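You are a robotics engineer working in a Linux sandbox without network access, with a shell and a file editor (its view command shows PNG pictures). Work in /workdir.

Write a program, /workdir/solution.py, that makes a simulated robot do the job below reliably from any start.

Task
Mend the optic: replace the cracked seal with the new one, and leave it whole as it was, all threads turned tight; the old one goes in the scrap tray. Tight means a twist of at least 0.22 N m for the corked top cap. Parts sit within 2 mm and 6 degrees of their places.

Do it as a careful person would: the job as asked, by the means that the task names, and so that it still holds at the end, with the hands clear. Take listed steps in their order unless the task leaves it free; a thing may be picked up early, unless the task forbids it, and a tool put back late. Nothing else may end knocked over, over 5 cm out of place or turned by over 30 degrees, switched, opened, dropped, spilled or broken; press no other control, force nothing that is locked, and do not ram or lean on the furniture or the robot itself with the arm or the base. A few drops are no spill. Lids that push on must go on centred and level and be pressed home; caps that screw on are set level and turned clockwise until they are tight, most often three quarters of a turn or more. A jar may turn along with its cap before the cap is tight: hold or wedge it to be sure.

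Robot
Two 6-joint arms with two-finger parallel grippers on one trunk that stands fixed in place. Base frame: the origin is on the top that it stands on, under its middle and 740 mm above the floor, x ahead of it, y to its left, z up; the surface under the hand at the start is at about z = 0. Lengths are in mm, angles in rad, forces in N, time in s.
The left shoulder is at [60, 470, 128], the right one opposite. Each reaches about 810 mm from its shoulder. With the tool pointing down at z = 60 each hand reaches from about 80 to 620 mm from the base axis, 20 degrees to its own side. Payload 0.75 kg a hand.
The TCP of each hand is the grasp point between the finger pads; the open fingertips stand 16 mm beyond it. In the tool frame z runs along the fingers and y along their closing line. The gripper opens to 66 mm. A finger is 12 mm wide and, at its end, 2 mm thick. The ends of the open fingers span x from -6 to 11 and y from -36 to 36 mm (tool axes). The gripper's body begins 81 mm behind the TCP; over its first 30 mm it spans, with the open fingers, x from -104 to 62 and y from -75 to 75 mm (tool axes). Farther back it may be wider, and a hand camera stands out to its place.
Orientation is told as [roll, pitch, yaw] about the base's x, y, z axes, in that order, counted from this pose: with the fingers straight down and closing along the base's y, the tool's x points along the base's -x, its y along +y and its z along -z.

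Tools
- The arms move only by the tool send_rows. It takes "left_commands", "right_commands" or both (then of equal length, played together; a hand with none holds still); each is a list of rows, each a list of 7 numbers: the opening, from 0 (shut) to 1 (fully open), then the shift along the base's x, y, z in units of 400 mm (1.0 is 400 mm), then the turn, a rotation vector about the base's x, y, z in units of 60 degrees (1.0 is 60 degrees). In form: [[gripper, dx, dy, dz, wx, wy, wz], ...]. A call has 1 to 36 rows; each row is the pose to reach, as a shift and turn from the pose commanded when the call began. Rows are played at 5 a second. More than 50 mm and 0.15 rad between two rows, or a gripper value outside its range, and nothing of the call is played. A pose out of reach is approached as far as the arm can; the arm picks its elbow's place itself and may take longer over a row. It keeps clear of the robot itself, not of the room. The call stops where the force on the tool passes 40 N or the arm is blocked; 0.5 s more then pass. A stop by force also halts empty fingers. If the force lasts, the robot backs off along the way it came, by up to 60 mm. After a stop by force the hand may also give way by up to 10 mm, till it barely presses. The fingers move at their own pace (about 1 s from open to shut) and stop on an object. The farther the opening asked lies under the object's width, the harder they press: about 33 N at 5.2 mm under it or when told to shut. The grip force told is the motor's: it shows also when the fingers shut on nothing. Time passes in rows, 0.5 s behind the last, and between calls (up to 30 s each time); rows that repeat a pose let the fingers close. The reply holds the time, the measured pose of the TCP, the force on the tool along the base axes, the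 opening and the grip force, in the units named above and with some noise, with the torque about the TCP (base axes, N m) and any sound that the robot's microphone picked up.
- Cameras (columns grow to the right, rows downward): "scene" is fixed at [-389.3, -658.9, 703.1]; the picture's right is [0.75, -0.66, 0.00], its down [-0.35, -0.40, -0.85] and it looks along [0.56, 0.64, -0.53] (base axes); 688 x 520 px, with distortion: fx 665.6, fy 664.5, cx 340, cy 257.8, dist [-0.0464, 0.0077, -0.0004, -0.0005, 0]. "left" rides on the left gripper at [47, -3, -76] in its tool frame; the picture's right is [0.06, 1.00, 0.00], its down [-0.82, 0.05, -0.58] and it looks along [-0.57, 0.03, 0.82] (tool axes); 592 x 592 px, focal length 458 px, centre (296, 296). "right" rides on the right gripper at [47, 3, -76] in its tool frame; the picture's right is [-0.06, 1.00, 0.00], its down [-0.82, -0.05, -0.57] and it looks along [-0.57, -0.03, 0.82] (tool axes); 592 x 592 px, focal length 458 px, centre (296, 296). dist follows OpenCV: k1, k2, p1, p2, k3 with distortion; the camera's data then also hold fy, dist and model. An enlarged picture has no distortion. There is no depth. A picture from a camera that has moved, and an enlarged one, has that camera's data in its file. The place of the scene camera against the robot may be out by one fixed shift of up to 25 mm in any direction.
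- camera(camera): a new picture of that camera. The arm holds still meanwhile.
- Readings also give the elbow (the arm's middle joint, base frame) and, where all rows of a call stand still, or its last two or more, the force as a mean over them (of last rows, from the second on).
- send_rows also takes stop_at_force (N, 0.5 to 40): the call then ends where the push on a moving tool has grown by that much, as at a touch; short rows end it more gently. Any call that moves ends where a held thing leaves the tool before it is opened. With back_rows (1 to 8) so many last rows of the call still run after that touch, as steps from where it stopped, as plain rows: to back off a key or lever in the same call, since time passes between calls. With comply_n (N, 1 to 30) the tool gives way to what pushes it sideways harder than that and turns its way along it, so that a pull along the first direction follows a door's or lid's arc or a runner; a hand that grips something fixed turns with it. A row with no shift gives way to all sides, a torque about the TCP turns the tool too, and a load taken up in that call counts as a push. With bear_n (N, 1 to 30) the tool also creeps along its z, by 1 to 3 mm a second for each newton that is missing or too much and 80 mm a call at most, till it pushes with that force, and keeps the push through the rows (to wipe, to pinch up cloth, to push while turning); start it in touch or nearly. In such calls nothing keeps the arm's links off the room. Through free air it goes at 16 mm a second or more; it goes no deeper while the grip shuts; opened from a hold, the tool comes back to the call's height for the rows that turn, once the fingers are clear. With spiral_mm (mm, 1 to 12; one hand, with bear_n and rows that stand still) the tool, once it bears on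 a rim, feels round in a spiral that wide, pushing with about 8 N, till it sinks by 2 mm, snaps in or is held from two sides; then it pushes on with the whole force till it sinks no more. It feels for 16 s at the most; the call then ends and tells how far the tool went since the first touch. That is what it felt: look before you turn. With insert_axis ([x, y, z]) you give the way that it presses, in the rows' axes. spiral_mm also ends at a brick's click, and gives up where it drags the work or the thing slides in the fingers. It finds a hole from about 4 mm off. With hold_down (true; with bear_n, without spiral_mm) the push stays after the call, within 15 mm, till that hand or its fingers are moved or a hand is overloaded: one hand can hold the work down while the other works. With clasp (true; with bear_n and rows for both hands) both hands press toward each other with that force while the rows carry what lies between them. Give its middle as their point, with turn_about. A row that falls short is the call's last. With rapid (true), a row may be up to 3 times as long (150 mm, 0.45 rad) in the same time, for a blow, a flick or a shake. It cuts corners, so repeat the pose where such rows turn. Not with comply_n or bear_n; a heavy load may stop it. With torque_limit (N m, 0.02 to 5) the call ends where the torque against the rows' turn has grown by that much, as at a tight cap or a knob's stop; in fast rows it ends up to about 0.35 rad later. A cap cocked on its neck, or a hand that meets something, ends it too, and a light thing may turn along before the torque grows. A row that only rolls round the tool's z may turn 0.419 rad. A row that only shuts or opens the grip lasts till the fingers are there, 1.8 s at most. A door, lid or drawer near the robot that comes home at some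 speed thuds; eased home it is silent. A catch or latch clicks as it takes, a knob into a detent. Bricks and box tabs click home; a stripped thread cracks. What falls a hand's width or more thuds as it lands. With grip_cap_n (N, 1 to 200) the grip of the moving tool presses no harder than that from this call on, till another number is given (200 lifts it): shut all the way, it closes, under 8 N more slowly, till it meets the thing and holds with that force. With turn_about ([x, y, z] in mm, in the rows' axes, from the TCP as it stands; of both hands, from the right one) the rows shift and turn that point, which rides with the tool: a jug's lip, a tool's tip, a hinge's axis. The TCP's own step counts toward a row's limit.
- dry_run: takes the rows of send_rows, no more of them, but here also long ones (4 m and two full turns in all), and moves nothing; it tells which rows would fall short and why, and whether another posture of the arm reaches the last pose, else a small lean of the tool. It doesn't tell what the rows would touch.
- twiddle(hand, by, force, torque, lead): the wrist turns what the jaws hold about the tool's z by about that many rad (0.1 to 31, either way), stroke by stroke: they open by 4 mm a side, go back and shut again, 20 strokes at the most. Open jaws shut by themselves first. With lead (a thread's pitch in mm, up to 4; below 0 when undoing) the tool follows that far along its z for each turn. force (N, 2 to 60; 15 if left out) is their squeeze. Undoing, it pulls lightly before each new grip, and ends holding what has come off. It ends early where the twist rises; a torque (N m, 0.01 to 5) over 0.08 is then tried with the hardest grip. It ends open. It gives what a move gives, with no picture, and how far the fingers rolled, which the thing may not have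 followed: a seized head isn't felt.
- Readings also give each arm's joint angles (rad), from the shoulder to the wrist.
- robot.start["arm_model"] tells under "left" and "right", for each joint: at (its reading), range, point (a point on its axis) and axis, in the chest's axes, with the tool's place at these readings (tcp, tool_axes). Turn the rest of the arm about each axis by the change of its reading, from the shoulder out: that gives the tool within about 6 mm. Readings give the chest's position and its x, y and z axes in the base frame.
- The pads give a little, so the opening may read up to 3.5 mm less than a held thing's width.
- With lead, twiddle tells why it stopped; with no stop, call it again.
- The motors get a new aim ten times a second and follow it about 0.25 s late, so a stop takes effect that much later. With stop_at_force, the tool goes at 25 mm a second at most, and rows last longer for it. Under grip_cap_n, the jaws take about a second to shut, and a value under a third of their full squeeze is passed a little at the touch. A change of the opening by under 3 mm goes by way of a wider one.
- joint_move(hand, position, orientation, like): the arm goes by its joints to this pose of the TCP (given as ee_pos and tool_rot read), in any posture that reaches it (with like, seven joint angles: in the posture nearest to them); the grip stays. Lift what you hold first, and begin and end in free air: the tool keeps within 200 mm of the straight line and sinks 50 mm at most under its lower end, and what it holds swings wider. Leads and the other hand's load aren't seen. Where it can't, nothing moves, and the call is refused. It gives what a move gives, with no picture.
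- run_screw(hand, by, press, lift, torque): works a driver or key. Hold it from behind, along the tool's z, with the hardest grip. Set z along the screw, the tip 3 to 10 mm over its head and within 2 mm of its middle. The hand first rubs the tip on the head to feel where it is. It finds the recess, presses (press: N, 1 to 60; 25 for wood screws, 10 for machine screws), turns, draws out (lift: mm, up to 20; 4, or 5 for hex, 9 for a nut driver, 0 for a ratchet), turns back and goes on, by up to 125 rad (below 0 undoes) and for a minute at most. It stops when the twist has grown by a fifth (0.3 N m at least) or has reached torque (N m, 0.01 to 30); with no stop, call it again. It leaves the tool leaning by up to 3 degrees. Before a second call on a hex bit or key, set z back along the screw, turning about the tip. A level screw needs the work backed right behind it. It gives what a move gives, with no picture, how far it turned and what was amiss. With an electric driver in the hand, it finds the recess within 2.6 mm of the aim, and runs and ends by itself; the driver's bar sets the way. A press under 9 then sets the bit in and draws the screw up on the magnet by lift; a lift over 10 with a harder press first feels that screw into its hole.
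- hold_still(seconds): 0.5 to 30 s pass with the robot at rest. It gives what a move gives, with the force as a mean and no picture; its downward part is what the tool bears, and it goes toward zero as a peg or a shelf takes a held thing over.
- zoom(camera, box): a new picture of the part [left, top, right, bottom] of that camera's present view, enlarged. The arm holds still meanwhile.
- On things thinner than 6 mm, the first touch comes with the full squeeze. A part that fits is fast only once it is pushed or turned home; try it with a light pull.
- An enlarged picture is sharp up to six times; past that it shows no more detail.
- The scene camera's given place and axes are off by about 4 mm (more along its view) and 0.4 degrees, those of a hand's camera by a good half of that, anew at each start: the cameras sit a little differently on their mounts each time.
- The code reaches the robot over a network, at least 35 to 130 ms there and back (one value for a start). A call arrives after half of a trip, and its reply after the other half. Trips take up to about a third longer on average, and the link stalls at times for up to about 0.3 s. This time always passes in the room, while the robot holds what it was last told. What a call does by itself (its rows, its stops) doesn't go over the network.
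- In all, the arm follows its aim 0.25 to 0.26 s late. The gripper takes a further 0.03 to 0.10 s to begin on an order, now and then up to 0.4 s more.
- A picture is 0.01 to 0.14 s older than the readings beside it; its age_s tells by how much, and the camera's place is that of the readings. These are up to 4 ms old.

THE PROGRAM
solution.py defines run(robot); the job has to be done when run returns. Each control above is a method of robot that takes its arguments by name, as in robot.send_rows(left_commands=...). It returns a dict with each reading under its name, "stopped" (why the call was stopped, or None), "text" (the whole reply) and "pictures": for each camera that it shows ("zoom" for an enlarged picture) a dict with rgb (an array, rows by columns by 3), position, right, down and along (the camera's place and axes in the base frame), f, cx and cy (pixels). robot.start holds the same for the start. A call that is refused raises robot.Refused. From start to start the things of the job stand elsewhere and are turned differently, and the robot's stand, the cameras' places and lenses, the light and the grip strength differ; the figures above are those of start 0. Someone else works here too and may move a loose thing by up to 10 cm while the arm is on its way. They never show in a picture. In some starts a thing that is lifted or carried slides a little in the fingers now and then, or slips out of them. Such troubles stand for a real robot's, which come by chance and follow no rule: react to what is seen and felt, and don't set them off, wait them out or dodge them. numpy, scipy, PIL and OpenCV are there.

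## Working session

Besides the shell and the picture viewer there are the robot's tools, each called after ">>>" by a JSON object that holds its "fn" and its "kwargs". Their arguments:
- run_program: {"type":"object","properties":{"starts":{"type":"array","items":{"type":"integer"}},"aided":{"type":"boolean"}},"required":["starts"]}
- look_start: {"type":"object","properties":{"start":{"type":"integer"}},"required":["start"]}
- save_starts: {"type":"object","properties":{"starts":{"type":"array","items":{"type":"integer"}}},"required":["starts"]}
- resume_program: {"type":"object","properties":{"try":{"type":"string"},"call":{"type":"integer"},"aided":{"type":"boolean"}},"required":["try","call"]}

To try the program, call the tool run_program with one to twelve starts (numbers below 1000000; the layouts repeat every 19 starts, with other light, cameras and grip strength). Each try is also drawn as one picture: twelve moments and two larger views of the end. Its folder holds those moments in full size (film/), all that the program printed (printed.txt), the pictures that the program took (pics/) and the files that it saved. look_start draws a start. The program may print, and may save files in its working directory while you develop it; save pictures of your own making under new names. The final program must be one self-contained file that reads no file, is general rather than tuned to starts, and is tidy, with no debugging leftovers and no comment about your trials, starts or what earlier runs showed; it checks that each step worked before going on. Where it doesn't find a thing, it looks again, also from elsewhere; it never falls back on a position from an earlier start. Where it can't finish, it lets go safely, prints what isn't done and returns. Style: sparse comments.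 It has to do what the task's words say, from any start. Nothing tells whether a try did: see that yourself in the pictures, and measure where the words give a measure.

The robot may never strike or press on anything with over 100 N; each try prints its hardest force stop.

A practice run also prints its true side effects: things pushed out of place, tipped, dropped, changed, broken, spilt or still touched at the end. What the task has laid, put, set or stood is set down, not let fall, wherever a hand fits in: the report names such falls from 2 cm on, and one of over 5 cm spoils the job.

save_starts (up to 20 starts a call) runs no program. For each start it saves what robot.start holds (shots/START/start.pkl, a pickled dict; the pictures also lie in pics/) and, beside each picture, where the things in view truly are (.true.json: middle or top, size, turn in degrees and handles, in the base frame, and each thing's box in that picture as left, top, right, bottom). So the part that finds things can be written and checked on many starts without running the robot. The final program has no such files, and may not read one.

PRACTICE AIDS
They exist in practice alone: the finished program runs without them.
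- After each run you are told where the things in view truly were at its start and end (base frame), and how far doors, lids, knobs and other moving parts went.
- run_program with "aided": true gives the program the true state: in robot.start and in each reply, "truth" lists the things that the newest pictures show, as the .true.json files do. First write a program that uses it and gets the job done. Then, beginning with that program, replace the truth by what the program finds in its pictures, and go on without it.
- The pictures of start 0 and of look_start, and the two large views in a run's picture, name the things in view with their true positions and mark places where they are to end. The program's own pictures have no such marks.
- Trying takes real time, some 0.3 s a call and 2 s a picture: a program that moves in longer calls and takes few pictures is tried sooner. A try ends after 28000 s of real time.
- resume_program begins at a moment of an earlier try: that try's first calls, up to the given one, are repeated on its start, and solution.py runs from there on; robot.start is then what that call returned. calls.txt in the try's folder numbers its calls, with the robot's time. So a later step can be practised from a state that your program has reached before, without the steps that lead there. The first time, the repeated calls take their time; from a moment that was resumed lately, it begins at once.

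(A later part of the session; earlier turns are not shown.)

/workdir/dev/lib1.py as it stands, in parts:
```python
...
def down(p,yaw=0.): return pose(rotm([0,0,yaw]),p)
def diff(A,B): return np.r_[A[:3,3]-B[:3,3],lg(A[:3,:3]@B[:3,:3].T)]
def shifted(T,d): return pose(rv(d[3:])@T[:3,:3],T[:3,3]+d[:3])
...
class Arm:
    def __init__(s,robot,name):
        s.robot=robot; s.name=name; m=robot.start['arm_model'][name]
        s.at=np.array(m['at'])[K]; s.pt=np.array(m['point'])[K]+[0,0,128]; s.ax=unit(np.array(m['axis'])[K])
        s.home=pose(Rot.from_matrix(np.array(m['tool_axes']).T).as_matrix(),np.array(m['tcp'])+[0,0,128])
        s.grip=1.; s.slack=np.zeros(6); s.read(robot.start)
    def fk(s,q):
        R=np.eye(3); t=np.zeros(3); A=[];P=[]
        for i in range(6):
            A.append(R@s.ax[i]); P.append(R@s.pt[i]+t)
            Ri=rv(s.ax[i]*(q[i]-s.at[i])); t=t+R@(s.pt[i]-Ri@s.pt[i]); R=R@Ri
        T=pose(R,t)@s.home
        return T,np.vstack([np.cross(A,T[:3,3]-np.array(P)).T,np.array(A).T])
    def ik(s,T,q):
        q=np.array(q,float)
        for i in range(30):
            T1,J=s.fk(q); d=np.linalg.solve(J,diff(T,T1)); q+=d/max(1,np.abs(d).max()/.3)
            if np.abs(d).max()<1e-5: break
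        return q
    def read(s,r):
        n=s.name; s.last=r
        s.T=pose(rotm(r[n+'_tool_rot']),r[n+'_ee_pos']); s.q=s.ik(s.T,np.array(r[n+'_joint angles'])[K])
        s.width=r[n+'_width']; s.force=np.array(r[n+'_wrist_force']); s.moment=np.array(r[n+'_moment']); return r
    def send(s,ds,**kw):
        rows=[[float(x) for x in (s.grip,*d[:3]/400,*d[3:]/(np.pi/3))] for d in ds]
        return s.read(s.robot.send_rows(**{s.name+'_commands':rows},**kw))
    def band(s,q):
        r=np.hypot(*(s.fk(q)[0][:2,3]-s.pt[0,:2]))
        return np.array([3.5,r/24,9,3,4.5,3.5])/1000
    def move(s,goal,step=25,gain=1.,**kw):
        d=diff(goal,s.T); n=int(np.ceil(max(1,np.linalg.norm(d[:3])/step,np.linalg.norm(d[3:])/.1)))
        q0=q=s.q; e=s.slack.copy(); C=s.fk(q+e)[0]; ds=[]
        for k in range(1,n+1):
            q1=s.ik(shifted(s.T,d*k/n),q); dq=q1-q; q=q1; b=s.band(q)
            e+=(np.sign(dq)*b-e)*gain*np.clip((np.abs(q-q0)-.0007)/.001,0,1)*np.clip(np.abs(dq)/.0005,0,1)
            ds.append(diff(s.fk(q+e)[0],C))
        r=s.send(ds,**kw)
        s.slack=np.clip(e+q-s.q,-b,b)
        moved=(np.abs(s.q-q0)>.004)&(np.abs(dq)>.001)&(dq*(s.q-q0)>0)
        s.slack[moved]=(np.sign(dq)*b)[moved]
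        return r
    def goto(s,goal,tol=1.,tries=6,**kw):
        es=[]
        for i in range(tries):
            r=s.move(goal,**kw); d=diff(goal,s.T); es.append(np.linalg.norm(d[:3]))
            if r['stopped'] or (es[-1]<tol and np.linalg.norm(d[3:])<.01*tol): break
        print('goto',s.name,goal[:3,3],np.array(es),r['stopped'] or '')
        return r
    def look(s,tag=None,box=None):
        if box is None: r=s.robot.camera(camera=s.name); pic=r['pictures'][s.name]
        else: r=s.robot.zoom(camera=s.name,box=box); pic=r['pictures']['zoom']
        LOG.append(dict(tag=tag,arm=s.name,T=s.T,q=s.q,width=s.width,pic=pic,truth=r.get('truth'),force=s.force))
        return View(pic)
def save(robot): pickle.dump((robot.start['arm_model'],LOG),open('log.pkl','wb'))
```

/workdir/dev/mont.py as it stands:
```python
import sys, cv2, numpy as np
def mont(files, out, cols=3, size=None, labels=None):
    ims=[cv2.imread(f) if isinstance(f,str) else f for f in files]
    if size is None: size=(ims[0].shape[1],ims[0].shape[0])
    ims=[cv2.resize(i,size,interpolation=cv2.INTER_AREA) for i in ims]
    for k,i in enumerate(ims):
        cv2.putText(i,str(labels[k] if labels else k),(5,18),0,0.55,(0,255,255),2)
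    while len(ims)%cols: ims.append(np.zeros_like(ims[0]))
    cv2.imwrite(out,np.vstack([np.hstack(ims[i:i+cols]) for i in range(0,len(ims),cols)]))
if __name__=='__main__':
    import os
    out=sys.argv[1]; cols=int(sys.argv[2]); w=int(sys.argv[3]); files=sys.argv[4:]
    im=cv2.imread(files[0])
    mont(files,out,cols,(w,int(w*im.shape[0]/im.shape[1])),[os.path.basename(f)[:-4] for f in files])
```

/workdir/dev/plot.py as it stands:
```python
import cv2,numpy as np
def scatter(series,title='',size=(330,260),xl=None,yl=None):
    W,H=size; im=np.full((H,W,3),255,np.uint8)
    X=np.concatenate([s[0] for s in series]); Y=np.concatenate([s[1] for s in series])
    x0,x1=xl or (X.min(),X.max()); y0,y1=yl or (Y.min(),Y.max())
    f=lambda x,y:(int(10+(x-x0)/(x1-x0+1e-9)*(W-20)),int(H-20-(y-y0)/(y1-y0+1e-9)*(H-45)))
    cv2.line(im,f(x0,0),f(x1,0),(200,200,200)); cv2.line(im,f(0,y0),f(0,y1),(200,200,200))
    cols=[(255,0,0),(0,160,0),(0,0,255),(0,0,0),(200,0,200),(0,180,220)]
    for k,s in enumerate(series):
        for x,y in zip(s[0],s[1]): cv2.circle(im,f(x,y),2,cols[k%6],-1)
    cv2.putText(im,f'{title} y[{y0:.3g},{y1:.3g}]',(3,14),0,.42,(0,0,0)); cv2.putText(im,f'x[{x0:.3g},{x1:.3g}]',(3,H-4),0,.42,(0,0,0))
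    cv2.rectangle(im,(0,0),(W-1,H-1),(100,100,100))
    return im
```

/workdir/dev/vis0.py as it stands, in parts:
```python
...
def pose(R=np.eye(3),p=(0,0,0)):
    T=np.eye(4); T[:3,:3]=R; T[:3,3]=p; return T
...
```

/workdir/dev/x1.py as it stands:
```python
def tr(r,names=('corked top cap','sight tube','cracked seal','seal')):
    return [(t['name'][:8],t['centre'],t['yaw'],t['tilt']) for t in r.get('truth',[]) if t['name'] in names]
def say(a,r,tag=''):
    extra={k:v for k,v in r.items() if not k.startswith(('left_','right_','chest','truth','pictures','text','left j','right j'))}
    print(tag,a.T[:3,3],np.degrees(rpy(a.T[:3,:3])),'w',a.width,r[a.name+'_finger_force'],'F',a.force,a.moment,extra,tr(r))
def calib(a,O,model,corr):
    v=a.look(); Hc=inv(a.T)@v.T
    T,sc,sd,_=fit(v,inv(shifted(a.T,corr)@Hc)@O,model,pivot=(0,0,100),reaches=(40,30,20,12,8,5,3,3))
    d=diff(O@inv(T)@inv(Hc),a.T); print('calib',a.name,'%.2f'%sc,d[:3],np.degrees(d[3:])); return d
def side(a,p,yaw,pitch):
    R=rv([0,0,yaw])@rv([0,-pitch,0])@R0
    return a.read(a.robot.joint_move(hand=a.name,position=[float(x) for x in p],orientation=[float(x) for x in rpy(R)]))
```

>>> {"fn": "run_program", "kwargs": {"starts": [15], "aided": true}}

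```text
start 15: the program ran to its end; ended at 249 s after 33 calls; force stops 0; side effects: leak cap is still touched; picture: runs/008_start15/film.png
truly, at the start (base frame, mm): seal middle [175.0, 134.0, 6.0], turned -33.0 degrees; sight tube middle [140.0, 10.0, 99.0], turned -90.0 degrees; corked top cap middle [140.0, 10.0, 140.0], turned -90.0 degrees; cracked seal middle [140.0, 10.0, 76.0], turned -90.0 degrees; scrap tray top [120.0, 260.0, 4.0], turned -86.0 degrees; scrap tray middle [120.0, 260.0, 14.0], turned -86.0 degrees
truly, at the end (base frame, mm): seal middle [175.0, 134.0, 6.0], turned -33.0 degrees; sight tube middle [140.0, 10.0, 99.0], turned -90.0 degrees; corked top cap middle [140.0, 10.0, 141.0], turned -174.0 degrees; cracked seal middle [140.0, 10.0, 76.0], turned -90.0 degrees; scrap tray top [120.0, 260.0, 4.0], turned -86.0 degrees; scrap tray middle [120.0, 260.0, 14.0], turned -86.0 degrees; leaflet middle [425.0, -113.0, 133.0], turned -109.0 degrees
146.2   9.2 128.8] [ 0.29 -0.8  -2.69] w 42.0 18.9 F [-0.7 -3.   0.3] [ 0.59 -0.08 -0.04] {'stopped': None, 'time': 20.9} [('seal', [175.0, 134.0, 6.0], -33.0, 0), ('sight tu', [140.0, 10.0, 99.0], -90.0, 0), ('corked t', [140.0, 10.0, 140.0], -90.0, 0), ('cracked ', [140.0, 10.0, 76.0], -90.0, 0)]
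tw [142.2  10.7 143.1] [   0.69   -0.92 -104.62] w 66.1 0.1 F [0.8 4.1 1.9] [-0.18  0.02  0.02] {'stopped': None, 'time': 87.3, 'fingers rolled': -4.049, 'strokes': 4} [('seal', [175.0, 134.0, 6.0], -33.0, 0), ('sight tu', [140.0, 10.0, 99.0], -90.0, 0), ('corked t', [140.0, 10.0, 141.0], 151.0, 0), ('cracked ', [140.0, 10.0, 76.0], -90.0, 0)]
time: 87.3
left_ee_pos: [138.6, 121.0, 118.5]
left_tool_rot: [0.009, -0.8, -1.588]
left_wrist_force: [0.0, 0.7, 0.3]
left_mean force: [-0.13, 0.04, 0.06]
left_moment: [0.06, 0.0, -0.01]
left_width: 66.0
left_finger_force: 0.1
left_joint angles: [1.203, -0.271, 0.0, 2.464, 0.974, 0.321, -1.225]
left_elbow: [52.6, 489.0, 436.0]
right_ee_pos: [142.2, 10.7, 143.1]
right_tool_rot: [0.012, -0.016, -1.826]
right_wrist_force: [0.8, 4.1, 1.9]
right_mean force: [0.73, 4.35, 1.76]
right_moment: [-0.18, 0.02, 0.02]
right_width: 66.1
right_finger_force: 0.1
right_joint angles: [1.405, 0.482, 0.0, 1.166, -0.01, 1.508, -3.053]
right_elbow: [90.7, -282.6, 364.6]
chest position: [0.0, 0.1, 128.2]
chest axes: [[1.0, 0.0, 0.0], [0.0, 1.0, 0.0], [0.0, 0.0, 1.0]]
fingers rolled: -4.049
strokes: 4
tw [141.4  12.  141.1] [   1.32   -0.8  -104.11] w 66.1 0.0 F [ 0.8 -0.7  0.3] [ 0.07 -0.03 -0.08] {'stopped': None, 'time': 148.0, 'fingers rolled': -0.576, 'strokes': 3} [('seal', [175.0, 134.0, 6.0], -33.0, 0), ('sight tu', [140.0, 10.0, 99.0], -90.0, 0), ('corked t', [140.0, 10.0, 141.0], -175.0, 0), ('cracked ', [140.0, 10.0, 76.0], -90.0, 0)]
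tw [142.3  11.2 148.2] [   1.6    -1.09 -104.22] w 65.7 0.1 F [0.5 2.  0.9] [-0.08  0.04 -0.03] {'stopped': None, 'time': 209.2, 'fingers rolled': -0.052, 'strokes': 3} [('seal', [175.0, 134.0, 6.0], -33.0, 0), ('sight tu', [140.0, 10.0, 99.0], -90.0, 0), ('corked t', [140.0, 10.0, 141.0], -174.0, 0), ('cracked ', [140.0, 10.0, 76.0], -90.0, 0)]
tw [144.9   8.9 167.5] [  0.69   0.8  155.9 ] w 17.2 23.0 F [-1.1 -5.1  0.4] [ 0.26 -0.12  0.  ] {'stopped': 'the grip shut on nothing', 'time': 248.4, 'fingers rolled': 0.0, 'strokes': 0} [('seal', [175.0, 134.0, 6.0], -33.0, 0), ('sight tu', [140.0, 10.0, 99.0], -90.0, 0), ('corked t', [140.0, 10.0, 141.0], -174.0, 0), ('cracked ', [140.0, 10.0, 76.0], -90.0, 0)]
```

```bash
cd /workdir; head -12 runs/008_start15/printed.txt | cut -c1-200; ls runs/008_start15/pics/*.png | wc -l;  python3 dev/mont.py dev/m.png 4 500 $(ls runs/008_start15/pics/*.png | grep -v 000_ | tail -n 12)
```

```text
goto right [ 200. -300.  330.] [1.98] 
goto right [110.  10. 220.] [12.05  7.12  4.74  0.85] 
calib right 0.82 [-3.94  2.35  3.77] [0.51 1.5  2.81]
goto left [200. 300. 330.] [2.11] 
goto right [143.94   7.65 181.23] [3.99 2.37 2.78 2.49 0.23] 
calib right 0.75 [-5.63  3.34  4.25] [0.5  0.76 2.82]
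goto right [145.63   6.66 130.75] [1.19] 
grip [146.2   9.2 128.8] [ 0.29 -0.8  -2.69] w 42.0 18.9 F [-0.7 -3.   0.3] [ 0.59 -0.08 -0.04] {'stopped': None, 'time': 20.9} [('seal', [175.0, 134.0, 6.0], -33.0, 0), ('sight tu', [140.0, 10.0, 99.
tw [142.2  10.7 143.1] [   0.69   -0.92 -104.62] w 66.1 0.1 F [0.8 4.1 1.9] [-0.18  0.02  0.02] {'stopped': None, 'time': 87.3, 'fingers rolled': -4.049, 'strokes': 4} [('seal', [175.0, 134.0, 6.0], -
time: 87.3
left_ee_pos: [138.6, 121.0, 118.5]
left_tool_rot: [0.009, -0.8, -1.588]
18
```

View /workdir/dev/m.png

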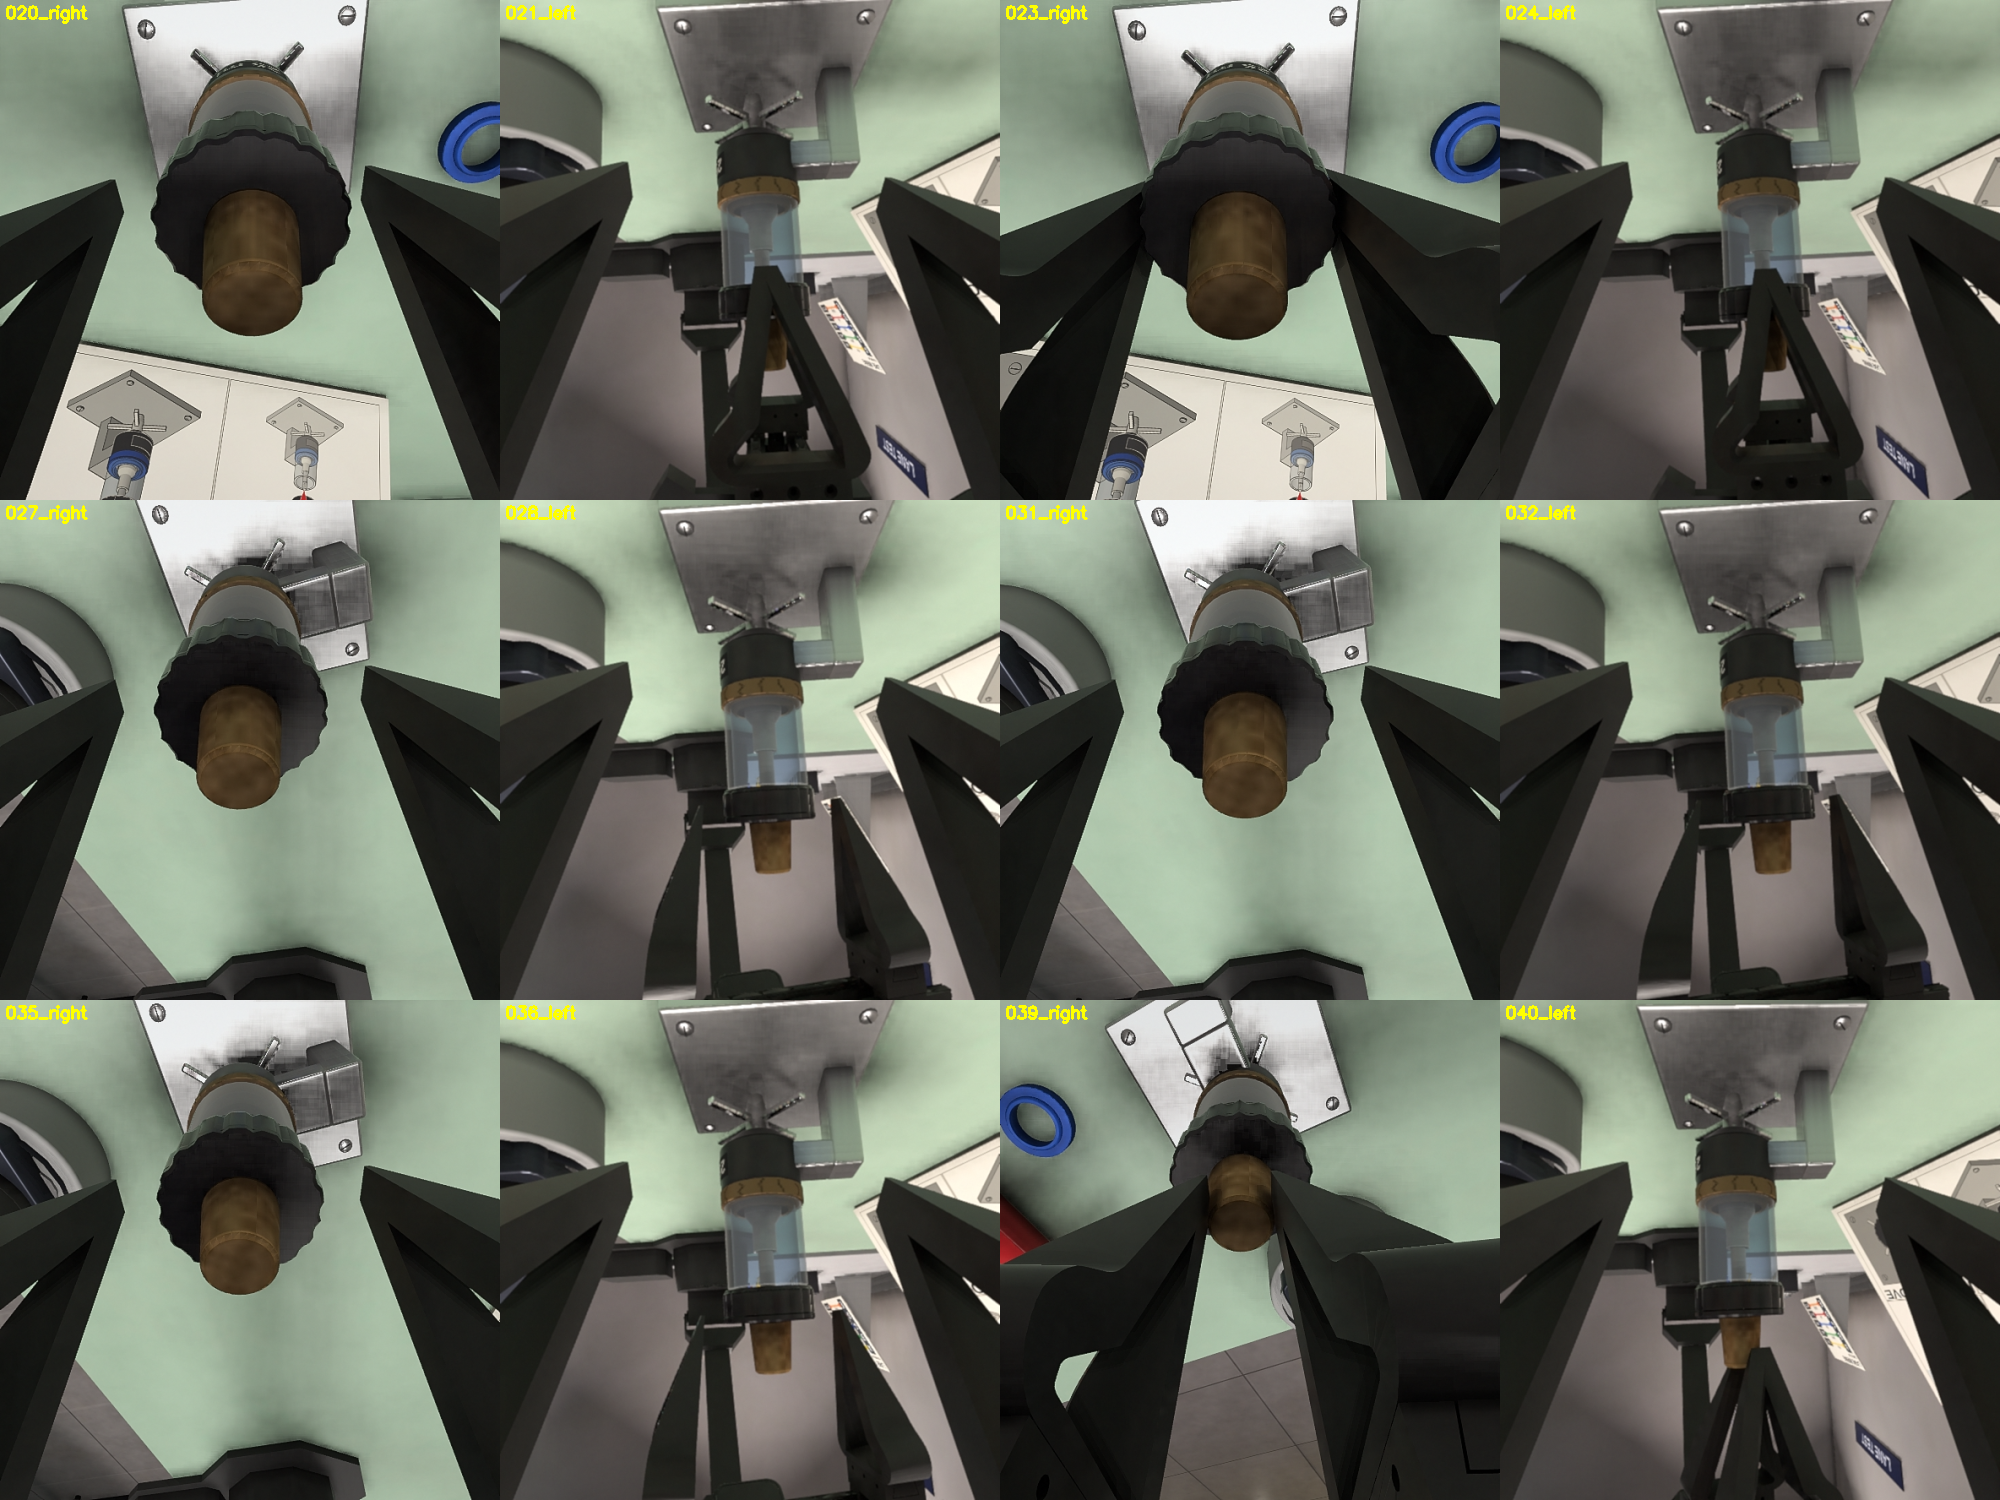

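```bash
cd /workdir
cat > dev/e7.py <<'E'
def run(robot):
    a=Arm(robot,'right'); rec=[]
    a.goto(down([200,-200,300]),4)
    a.read(robot.joint_move(hand='right',position=[140,-80,200],orientation=[0,0,0]))
    c=a.ik(down([140,-80,200]),a.q)
    def step(dc,tag,n=1):
        nonlocal c
        C=a.fk(c)[0]; r=a.send([diff(a.fk(c+dc*(k+1)/n)[0],C) for k in range(n)]); c=c+dc
        rec.append((tag,c.copy(),a.q.copy(),r['time']))
    for j,N,st in ((0,10,1),(1,20,1.5),(2,14,1.5),(4,10,1.5),(3,8,1.5)):
        for sg in [1]*N+[-1]*2*N+[1]*N:
            step(np.eye(6)[j]*sg*st/1000,j)
    pickle.dump(rec,open('rec.pkl','wb'))
E
cat dev/vis0.py dev/lib1.py dev/x1.py dev/e7.py > solution.py
```

```text
(no output)
```

>>> {"fn": "run_program", "kwargs": {"starts": [15], "aided": true}}

```text
start 15: the program ran to its end; ended at 195 s after 250 calls; force stops 0; side effects: none; picture: runs/009_start15/film.png
truly, at the start (base frame, mm): seal middle [175.0, 134.0, 6.0], turned -33.0 degrees; sight tube middle [140.0, 10.0, 99.0], turned -90.0 degrees; corked top cap middle [140.0, 10.0, 140.0], turned -90.0 degrees; cracked seal middle [140.0, 10.0, 76.0], turned -90.0 degrees; scrap tray top [120.0, 260.0, 4.0], turned -86.0 degrees; scrap tray middle [120.0, 260.0, 14.0], turned -86.0 degrees
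truly, at the end (base frame, mm): seal middle [175.0, 134.0, 6.0], turned -33.0 degrees; sight tube middle [140.0, 10.0, 99.0], turned -90.0 degrees; corked top cap middle [140.0, 10.0, 140.0], turned -90.0 degrees; cracked seal middle [140.0, 10.0, 76.0], turned -90.0 degrees; scrap tray top [120.0, 260.0, 4.0], turned -86.0 degrees; leaflet middle [425.0, -113.0, 133.0], turned -109.0 degrees; scrap tray middle [120.0, 260.0, 14.0], turned -86.0 degrees
goto right [ 200. -200.  300.] [2.91]
```

```bash
cd /workdir; cat > dev/a5.py <<'E'
import pickle,sys,glob; sys.path.insert(0,'dev')
import numpy as np
from plot import *
rec=pickle.load(open(sorted(glob.glob('runs/*/rec.pkl'))[-1],'rb'))
t=np.array([r[0] for r in rec]); c=np.array([r[1] for r in rec])*1000; q=np.array([r[2] for r in rec])*1000
im=[];im2=[]
for j in (0,1,2,4,3):
    k=t==j; c0=c[k,j][0]
    im.append(scatter([(np.arange(k.sum()),c[k,j]-c0),(np.arange(k.sum()),q[k,j]-c0)],f'j{j}',(400,400)))
    im2.append(scatter([(np.arange(len(t)),q[:,j]-c[:,j])],f'j{j} q-c all',(400,400)))
cv2.imwrite('dev/m.png',np.vstack([np.hstack(im),np.hstack(im2)]))
E
python3 dev/a5.py
```

```text
(no output)
```

View /workdir/dev/m.png

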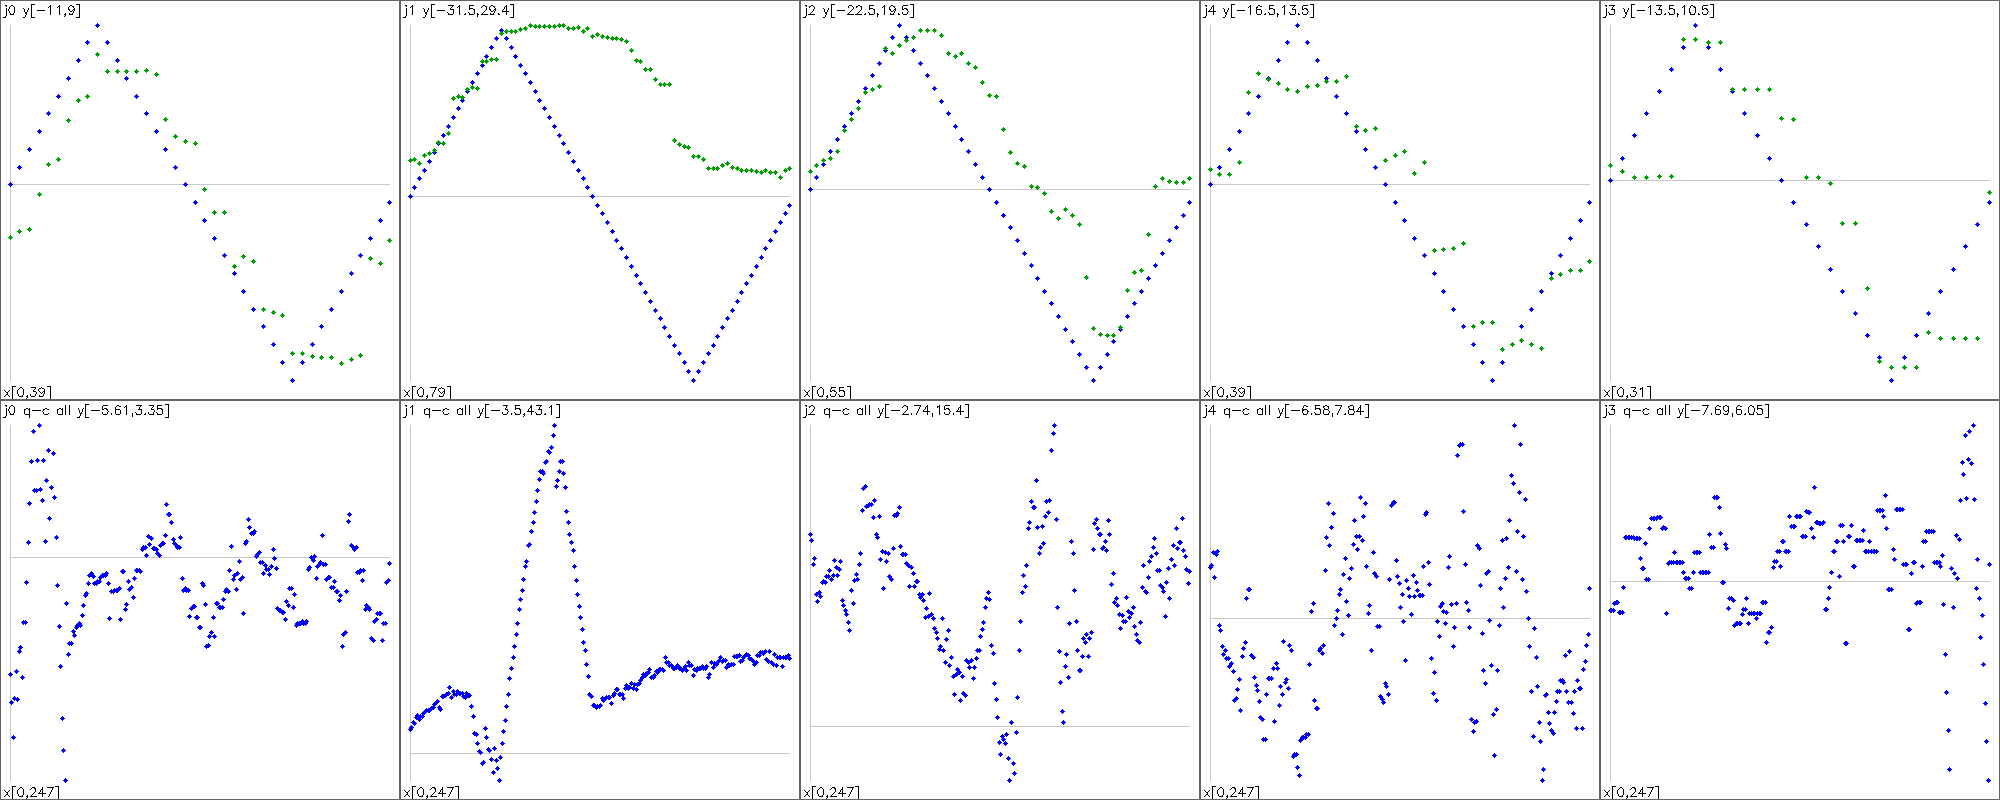

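```bash
cd /workdir; python3 - <<'E'
s=open('dev/lib1.py').read()
s=s.replace("""            e+=(np.sign(dq)*b-e)*gain*np.clip((np.abs(q-q0)-.0007)/.001,0,1)*np.clip(np.abs(dq)/.0005,0,1)
""","""            way=np.sign(dq); want=b*np.clip(.5+np.abs(q-q0)/.03,0,1)
            e+=way*np.maximum(0,want-e*way)*np.clip((np.abs(q-q0)-.001)/.001,0,1)*np.clip(np.abs(dq)/.0005,0,1)
""")
s=s.replace("s.slack=np.clip(e+q-s.q,-b,b)","s.slack=np.clip(e+q-s.q,-1.4*b,1.4*b)")
s=s.replace("(np.abs(s.q-q0)>.004)&","(np.abs(s.q-q0)>.02)&")
s=s.replace("""    def look(s""","""    def roll(s,angle,dz=0.,step=.14,**kw):
        z=s.fk(s.q+s.slack)[0][:3,2]; n=int(np.ceil(abs(angle)/step))
        return s.send([np.r_[z*dz,z*angle]*k/n for k in range(1,n+1)],**kw)
    def jaws(s,g,**kw):
        s.grip=g; return s.send([np.zeros(6)]*2,**kw)
    def look(s""")
open('dev/lib1.py','w').write(s)
E
cat > dev/e6.py <<'E'
def run(robot):
    a=Arm(robot,'right'); b=Arm(robot,'left')
    o=np.array([140,10,0]); O=pose(np.eye(3),o)
    a.goto(down([200,-300,330]),4); a.goto(down(o+[-30,0,220]),3)
    c=calib(a,O,whole,np.zeros(6))
    b.goto(down([200,300,330]),4); side(b,o+[0,110,120],-np.pi/2,.8); b.look('side')
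    b.look('sidez',[200,120,420,470])
    a.goto(shifted(down(o+[0,0,185]),-c),1.5); c=calib(a,O,whole,c)
    for i in range(6):
        a.goto(shifted(down(o+[0,0,134+i*.7],-np.pi/2),-c),1.5,step=10)
        r=a.jaws(0,grip_cap_n=25); say(a,r,'grip')
        r=a.roll(-np.pi,-.7); say(a,r,'roll'); r=robot.camera(camera='scene'); print(tr(r))
        r=a.jaws(1); say(a,r,'open')
        b.look('tw',[200,220,420,440])
    save(robot)
E
cat dev/vis0.py dev/lib1.py dev/x1.py dev/e6.py > solution.py; sed -i "s/names=('corked top cap','sight tube','cracked seal','seal')/names=('corked top cap',)/" solution.py
```

```text
(no output)
```

>>> {"fn": "run_program", "kwargs": {"starts": [15], "aided": true}}

```text
start 15: the program ran to its end; ended at 119 s after 66 calls; force stops 0; side effects: none; picture: runs/010_start15/film.png
truly, at the start (base frame, mm): seal middle [175.0, 134.0, 6.0], turned -33.0 degrees; sight tube middle [140.0, 10.0, 99.0], turned -90.0 degrees; corked top cap middle [140.0, 10.0, 140.0], turned -90.0 degrees; cracked seal middle [140.0, 10.0, 76.0], turned -90.0 degrees; scrap tray top [120.0, 260.0, 4.0], turned -86.0 degrees; scrap tray middle [120.0, 260.0, 14.0], turned -86.0 degrees
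truly, at the end (base frame, mm): seal middle [175.0, 134.0, 6.0], turned -33.0 degrees; sight tube middle [140.0, 11.0, 99.0], turned -86.0 degrees; corked top cap middle [140.0, 10.0, 144.0], turned -83.0 degrees; cracked seal middle [140.0, 10.0, 76.0], turned -89.0 degrees; scrap tray top [120.0, 260.0, 4.0], turned -86.0 degrees; scrap tray middle [120.0, 260.0, 14.0], turned -86.0 degrees; leaflet middle [425.0, -113.0, 133.0], turned -109.0 degrees
5.59   6.46 131.68] [5.9  2.81 1.29] 
grip [142.2   8.2 131.6] [  0.69   0.   -92.07] w 40.3 22.8 F [-0.4  6.3 -2.2] [-0.16  0.01  0.  ] {'stopped': None, 'time': 59.3} [('corked t', [140.0, 10.0, 141.0], -91.0, 0)]
roll [142.4  11.1 132.2] [ 0.    2.12 81.99] w 40.4 22.5 F [ -2.3   1.1 -10.9] [-0.06  0.73 -1.4 ] {'stopped': None, 'time': 64.5} [('corked t', [140.0, 10.0, 142.0], 84.0, 0)]
[('corked t', [140.0, 10.0, 142.0], 84.0, 0)]
open [146.8   7.  133.8] [-0.69  3.21 86.97] w 65.4 0.1 F [ 0.8 -2.5 -6.3] [-0.11  0.11 -0.14] {'stopped': None, 'time': 65.9} [('corked t', [140.0, 10.0, 142.0], 89.0, 0)]
goto right [145.59   6.46 132.38] [3.15 6.02 4.07 3.73 1.9  1.55] 
grip [142.2   6.5 132.3] [  0.63  -0.52 -92.59] w 40.7 22.9 F [-2.7 -4.7  3.2] [0.16 0.   0.02] {'stopped': None, 'time': 78.9} [('corked t', [140.0, 10.0, 142.0], 88.0, 0)]
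roll [142.6  12.8 131.7] [ 0.8   3.5  81.99] w 40.7 23.0 F [-2.7 -4.7 -1.2] [ 0.85  0.71 -1.3 ] {'stopped': None, 'time': 84.1} [('corked t', [140.0, 10.0, 142.0], -96.0, 0)]
[('corked t', [140.0, 10.0, 142.0], -96.0, 0)]
open [145.7   9.3 131.9] [ 0.52  4.41 86.8 ] w 65.5 0.1 F [-0.5 -5.4 -2.3] [ 0.2   0.01 -0.05] {'stopped': None, 'time': 85.5} [('corked t', [140.0, 10.0, 142.0], -93.0, 0)]
goto right [145.59   6.46 133.08] [5.89 1.12] 
grip [142.2   7.2 134.6] [  0.4   -0.11 -92.88] w 41.0 22.4 F [ 0.2 11.7 -0.8] [-0.25  0.08 -0.02] {'stopped': None, 'time': 95.2} [('corked t', [140.0, 10.0, 142.0], -94.0, 0)]
roll [142.4  11.  135.1] [ 0.52  1.78 80.79] w 41.0 22.0 F [-1.2 10.7 -5.8] [ 0.63  0.76 -1.54] {'stopped': None, 'time': 100.5} [('corked t', [140.0, 10.0, 143.0], 84.0, 0)]
[('corked t', [140.0, 10.0, 143.0], 84.0, 0)]
open [152.3   4.5 135.6] [-0.63  3.21 83.77] w 65.7 0.1 F [ 6.   6.3 -2.1] [-0.2   0.57 -0.64] {'stopped': None, 'time': 102.0} [('corked t', [140.0, 10.0, 143.0], 92.0, 0)]
goto right [145.59   6.46 133.78] [7.14 4.57 1.42] 
grip [142.4   6.4 133.5] [  0.    -0.11 -92.59] w 40.6 22.4 F [-2.6  3.2 -2.6] [-0.04  0.05  0.03] {'stopped': None, 'time': 112.2} [('corked t', [140.0, 10.0, 143.0], 92.0, 0)]
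roll [142.8  12.7 133.9] [ 2.01  0.97 81.59] w 40.9 22.8 F [ -4.3   5.6 -16.1] [ 1.01  0.61 -1.41] {'stopped': None, 'time': 117.4} [('corked t', [140.0, 10.0, 144.0], -95.0, 0)]
[('corked t', [140.0, 10.0, 144.0], -95.0, 0)]
open [153.9   4.4 134.5] [ 0.97  2.64 84.63] w 65.7 0.1 F [ 4.1  0.6 -4.9] [-0.11  0.55 -0.55] {'stopped': None, 'time': 118.6} [('corked t', [140.0, 10.0, 144.0], -83.0, 0)]
```

```bash
cd /workdir; head -22 runs/010_start15/printed.txt | cut -c1-200;  python3 dev/mont.py dev/m.png 4 500 $(ls runs/010_start15/pics/*zoom.png | tail -n 6) $(ls runs/010_start15/pics/*scene.png | tail -n 2)
```

```text
goto right [ 200. -300.  330.] [2.14] 
goto right [110.  10. 220.] [11.    3.08  5.69  1.62] 
calib right 0.87 [-4.24  2.58  4.54] [0.5  1.38 2.79]
goto left [200. 300. 330.] [2.6] 
goto right [144.24   7.42 180.46] [3.1  1.31] 
calib right 0.77 [-5.59  3.54  3.72] [0.4  0.7  2.76]
goto right [145.59   6.46 130.28] [2.44 9.31 1.18] 
grip [142.3   7.5 130.6] [  0.29   0.11 -92.42] w 40.3 23.3 F [-1.   6.7 -0.1] [-0.32 -0.05 -0.03] {'stopped': None, 'time': 21.8} [('corked t', [140.0, 10.0, 140.0], -90.0, 0)]
roll [142.3  11.3 131.7] [ 1.09  2.18 82.51] w 40.9 24.1 F [ -4.7   3.6 -14.1] [ 0.    0.53 -1.31] {'stopped': None, 'time': 27.0} [('corked t', [140.0, 10.0, 141.0], 86.0, 0)]
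[('corked t', [140.0, 10.0, 141.0], 86.0, 0)]
open [146.4   6.5 132.4] [ 0.63  3.32 87.03] w 65.8 0.0 F [-0.3 -1.  -4.2] [ 0.22 -0.02 -0.04] {'stopped': None, 'time': 28.2} [('corked t', [140.0, 10.0, 141.0], 91.0, 0)]
goto right [145.59   6.46 130.98] [ 3.02 18.34  1.51  2.12  2.03  1.17] 
grip [142.1   7.7 131.1] [  0.52  -0.17 -92.48] w 40.4 22.4 F [ 0.9  5.3 11.8] [-0.26 -0.01  0.03] {'stopped': None, 'time': 41.3} [('corked t', [140.0, 10.0, 141.0], 90.0, 0)]
roll [142.3  11.1 130.8] [ 0.11  2.81 85.49] w 40.4 23.3 F [-1.2  3.1  3.4] [ 0.21  0.04 -0.18] {'stopped': None, 'time': 46.6} [('corked t', [140.0, 10.0, 141.0], -91.0, 0)]
[('corked t', [140.0, 10.0, 141.0], -91.0, 0)]
open [142.5  10.9 130.6] [ 0.11  2.81 85.49] w 65.9 0.0 F [1.5 4.6 1.9] [-0.16 -0.03 -0.05] {'stopped': None, 'time': 48.9} [('corked t', [140.0, 10.0, 141.0], -91.0, 0)]
goto right [145.59   6.46 131.68] [5.9  2.81 1.29] 
grip [142.2   8.2 131.6] [  0.69   0.   -92.07] w 40.3 22.8 F [-0.4  6.3 -2.2] [-0.16  0.01  0.  ] {'stopped': None, 'time': 59.3} [('corked t', [140.0, 10.0, 141.0], -91.0, 0)]
roll [142.4  11.1 132.2] [ 0.    2.12 81.99] w 40.4 22.5 F [ -2.3   1.1 -10.9] [-0.06  0.73 -1.4 ] {'stopped': None, 'time': 64.5} [('corked t', [140.0, 10.0, 142.0], 84.0, 0)]
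[('corked t', [140.0, 10.0, 142.0], 84.0, 0)]
open [146.8   7.  133.8] [-0.69  3.21 86.97] w 65.4 0.1 F [ 0.8 -2.5 -6.3] [-0.11  0.11 -0.14] {'stopped': None, 'time': 65.9} [('corked t', [140.0, 10.0, 142.0], 89.0, 0)]
goto right [145.59   6.46 132.38] [3.15 6.02 4.07 3.73 1.9  1.55] 
```

View /workdir/dev/m.png

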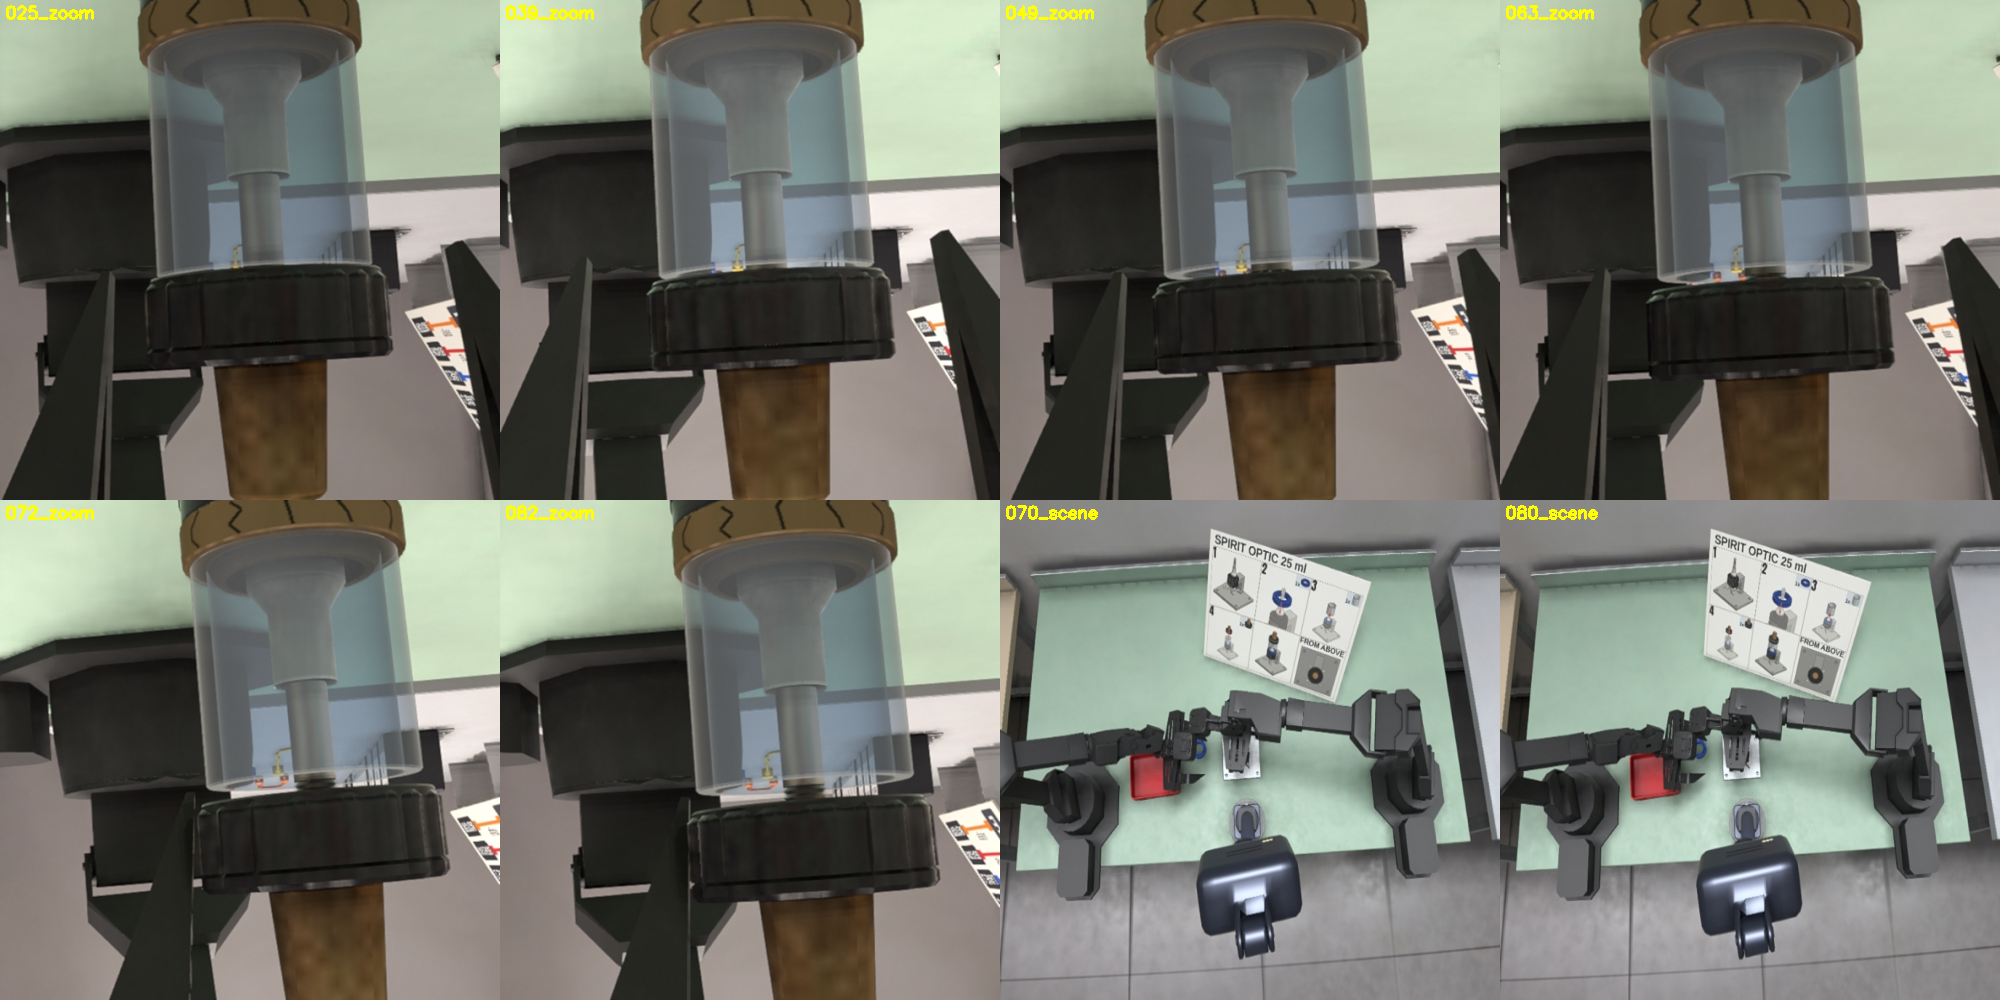

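```bash
cd /workdir; python3 - <<'E'
s=open('dev/lib1.py').read()
a=s.index("    def send(s"); b=s.index("    def goto(s")
s=s[:a]+'''    def band(s,q):
        r=np.hypot(*(s.fk(q)[0][:2,3]-s.pt[0,:2]))
        return np.array([[-3.5,2-r/12,-15,-3,-4.5,-3.5],[3.5,2,3,3,4.5,3.5]])/1000
    def send(s,ds,**kw):
        rows=[[float(x) for x in (s.grip,*d[:3]/400,*d[3:]/(np.pi/3))] for d in ds]
        r=s.read(s.robot.send_rows(**{s.name+'_commands':rows},**kw))
        s.cmd=shifted(s.cmd,ds[-1])
        if r['stopped'] or 'bear_n' in kw: s.cmd=s.fk(s.q+s.band(s.q).mean(0))[0]
        return r
    def lead(s): return s.ik(s.cmd,s.q)-s.q
    def move(s,goal,step=25,free=True,**kw):
        d=diff(goal,s.T); n=int(np.ceil(max(1,np.linalg.norm(d[:3])/step,np.linalg.norm(d[3:])/.1)))
        q0=q=s.q; e=s.lead(); ds=[]
        for k in range(1,n+1):
            q1=s.ik(shifted(s.T,d*k/n),q); dq=q1-q; q=q1; lo,hi=s.band(q)
            way=np.sign(dq); want=(lo+hi)/2+way*(hi-lo)/2*np.clip(.5+np.abs(q-q0)/.03,0,1)
            e+=way*np.maximum(0,(want-e)*way)*np.clip((np.abs(q-q0)-.001)/.001,0,1)*np.clip(np.abs(dq)/.0005,0,1)
            e=np.clip(e,lo-.006,hi+.006)
            ds.append(diff(s.fk(q+e)[0],s.cmd))
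        r=s.send(ds,**kw)
        if free and not r['stopped']:
            e=s.lead(); slid=(np.abs(s.q-q0)>.03)&(np.abs(dq)>.002)&(dq*(s.q-q0)>0)
            e[slid]+=.5*(np.where(dq>0,hi,lo)-e)[slid]
            s.cmd=s.fk(s.q+e)[0]
        return r
'''+s[b:]
s=s.replace("s.slack=np.zeros(6); s.read(robot.start)","s.read(robot.start); s.cmd=s.fk(s.q+s.band(s.q).mean(0)*.6)[0]")
s=s.replace("z=s.fk(s.q+s.slack)[0][:3,2]","z=s.cmd[:3,2]")
open('dev/lib1.py','w').write(s)
s=open('dev/x1.py').read()
s=s.replace("    return a.read(a.robot.joint","    a.cmd=pose(R,p)\n    return a.read(a.robot.joint")
s=s.replace("'F',a.force,a.moment,extra","'F',a.force,a.moment,'lead',np.round(a.lead()*1000),extra").replace("'truth',","'truth','time',")
open('dev/x1.py','w').write(s)
E
cat > dev/e6.py <<'E'
def run(robot):
    a=Arm(robot,'right'); b=Arm(robot,'left')
    o=np.array([140,10,0]); O=pose(np.eye(3),o)
    a.goto(down([200,-300,330]),4); a.goto(down(o+[-30,0,220]),3)
    c=calib(a,O,whole,np.zeros(6))
    b.goto(down([200,300,330]),4); side(b,o+[0,210,120],-np.pi/2,.8); b.look('side')
    a.goto(shifted(down(o+[0,0,185]),-c),1.5); c=calib(a,O,whole,c)
    for i in range(12):
        a.goto(shifted(down(o+[0,0,136+i*.7],-np.pi/2),-c),1.5,step=10)
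        r=a.jaws(0,grip_cap_n=25)
        r=a.roll(-np.pi,-.7); say(a,r,'roll')
        if i>4:
            z=a.T[2,3]
            r=a.move(shifted(a.T,np.array([0,0,5.,0,0,0])),step=2,free=False); say(a,r,'pull')
            b.look('tw',[220,200,380,400])
            if a.T[2,3]>z+3.5: break
        r=a.jaws(1)
    r=a.move(shifted(a.T,np.array([0,0,12.,0,0,0])),step=4,free=False); say(a,r,'pull'); b.look('tw',[220,200,380,400]); a.look('capup')
    save(robot)
E
cat dev/vis0.py dev/lib1.py dev/x1.py dev/e6.py > solution.py; sed -i "s/names=('corked top cap','sight tube','cracked seal','seal')/names=('corked top cap',)/" solution.py
```

```text
(no output)
```

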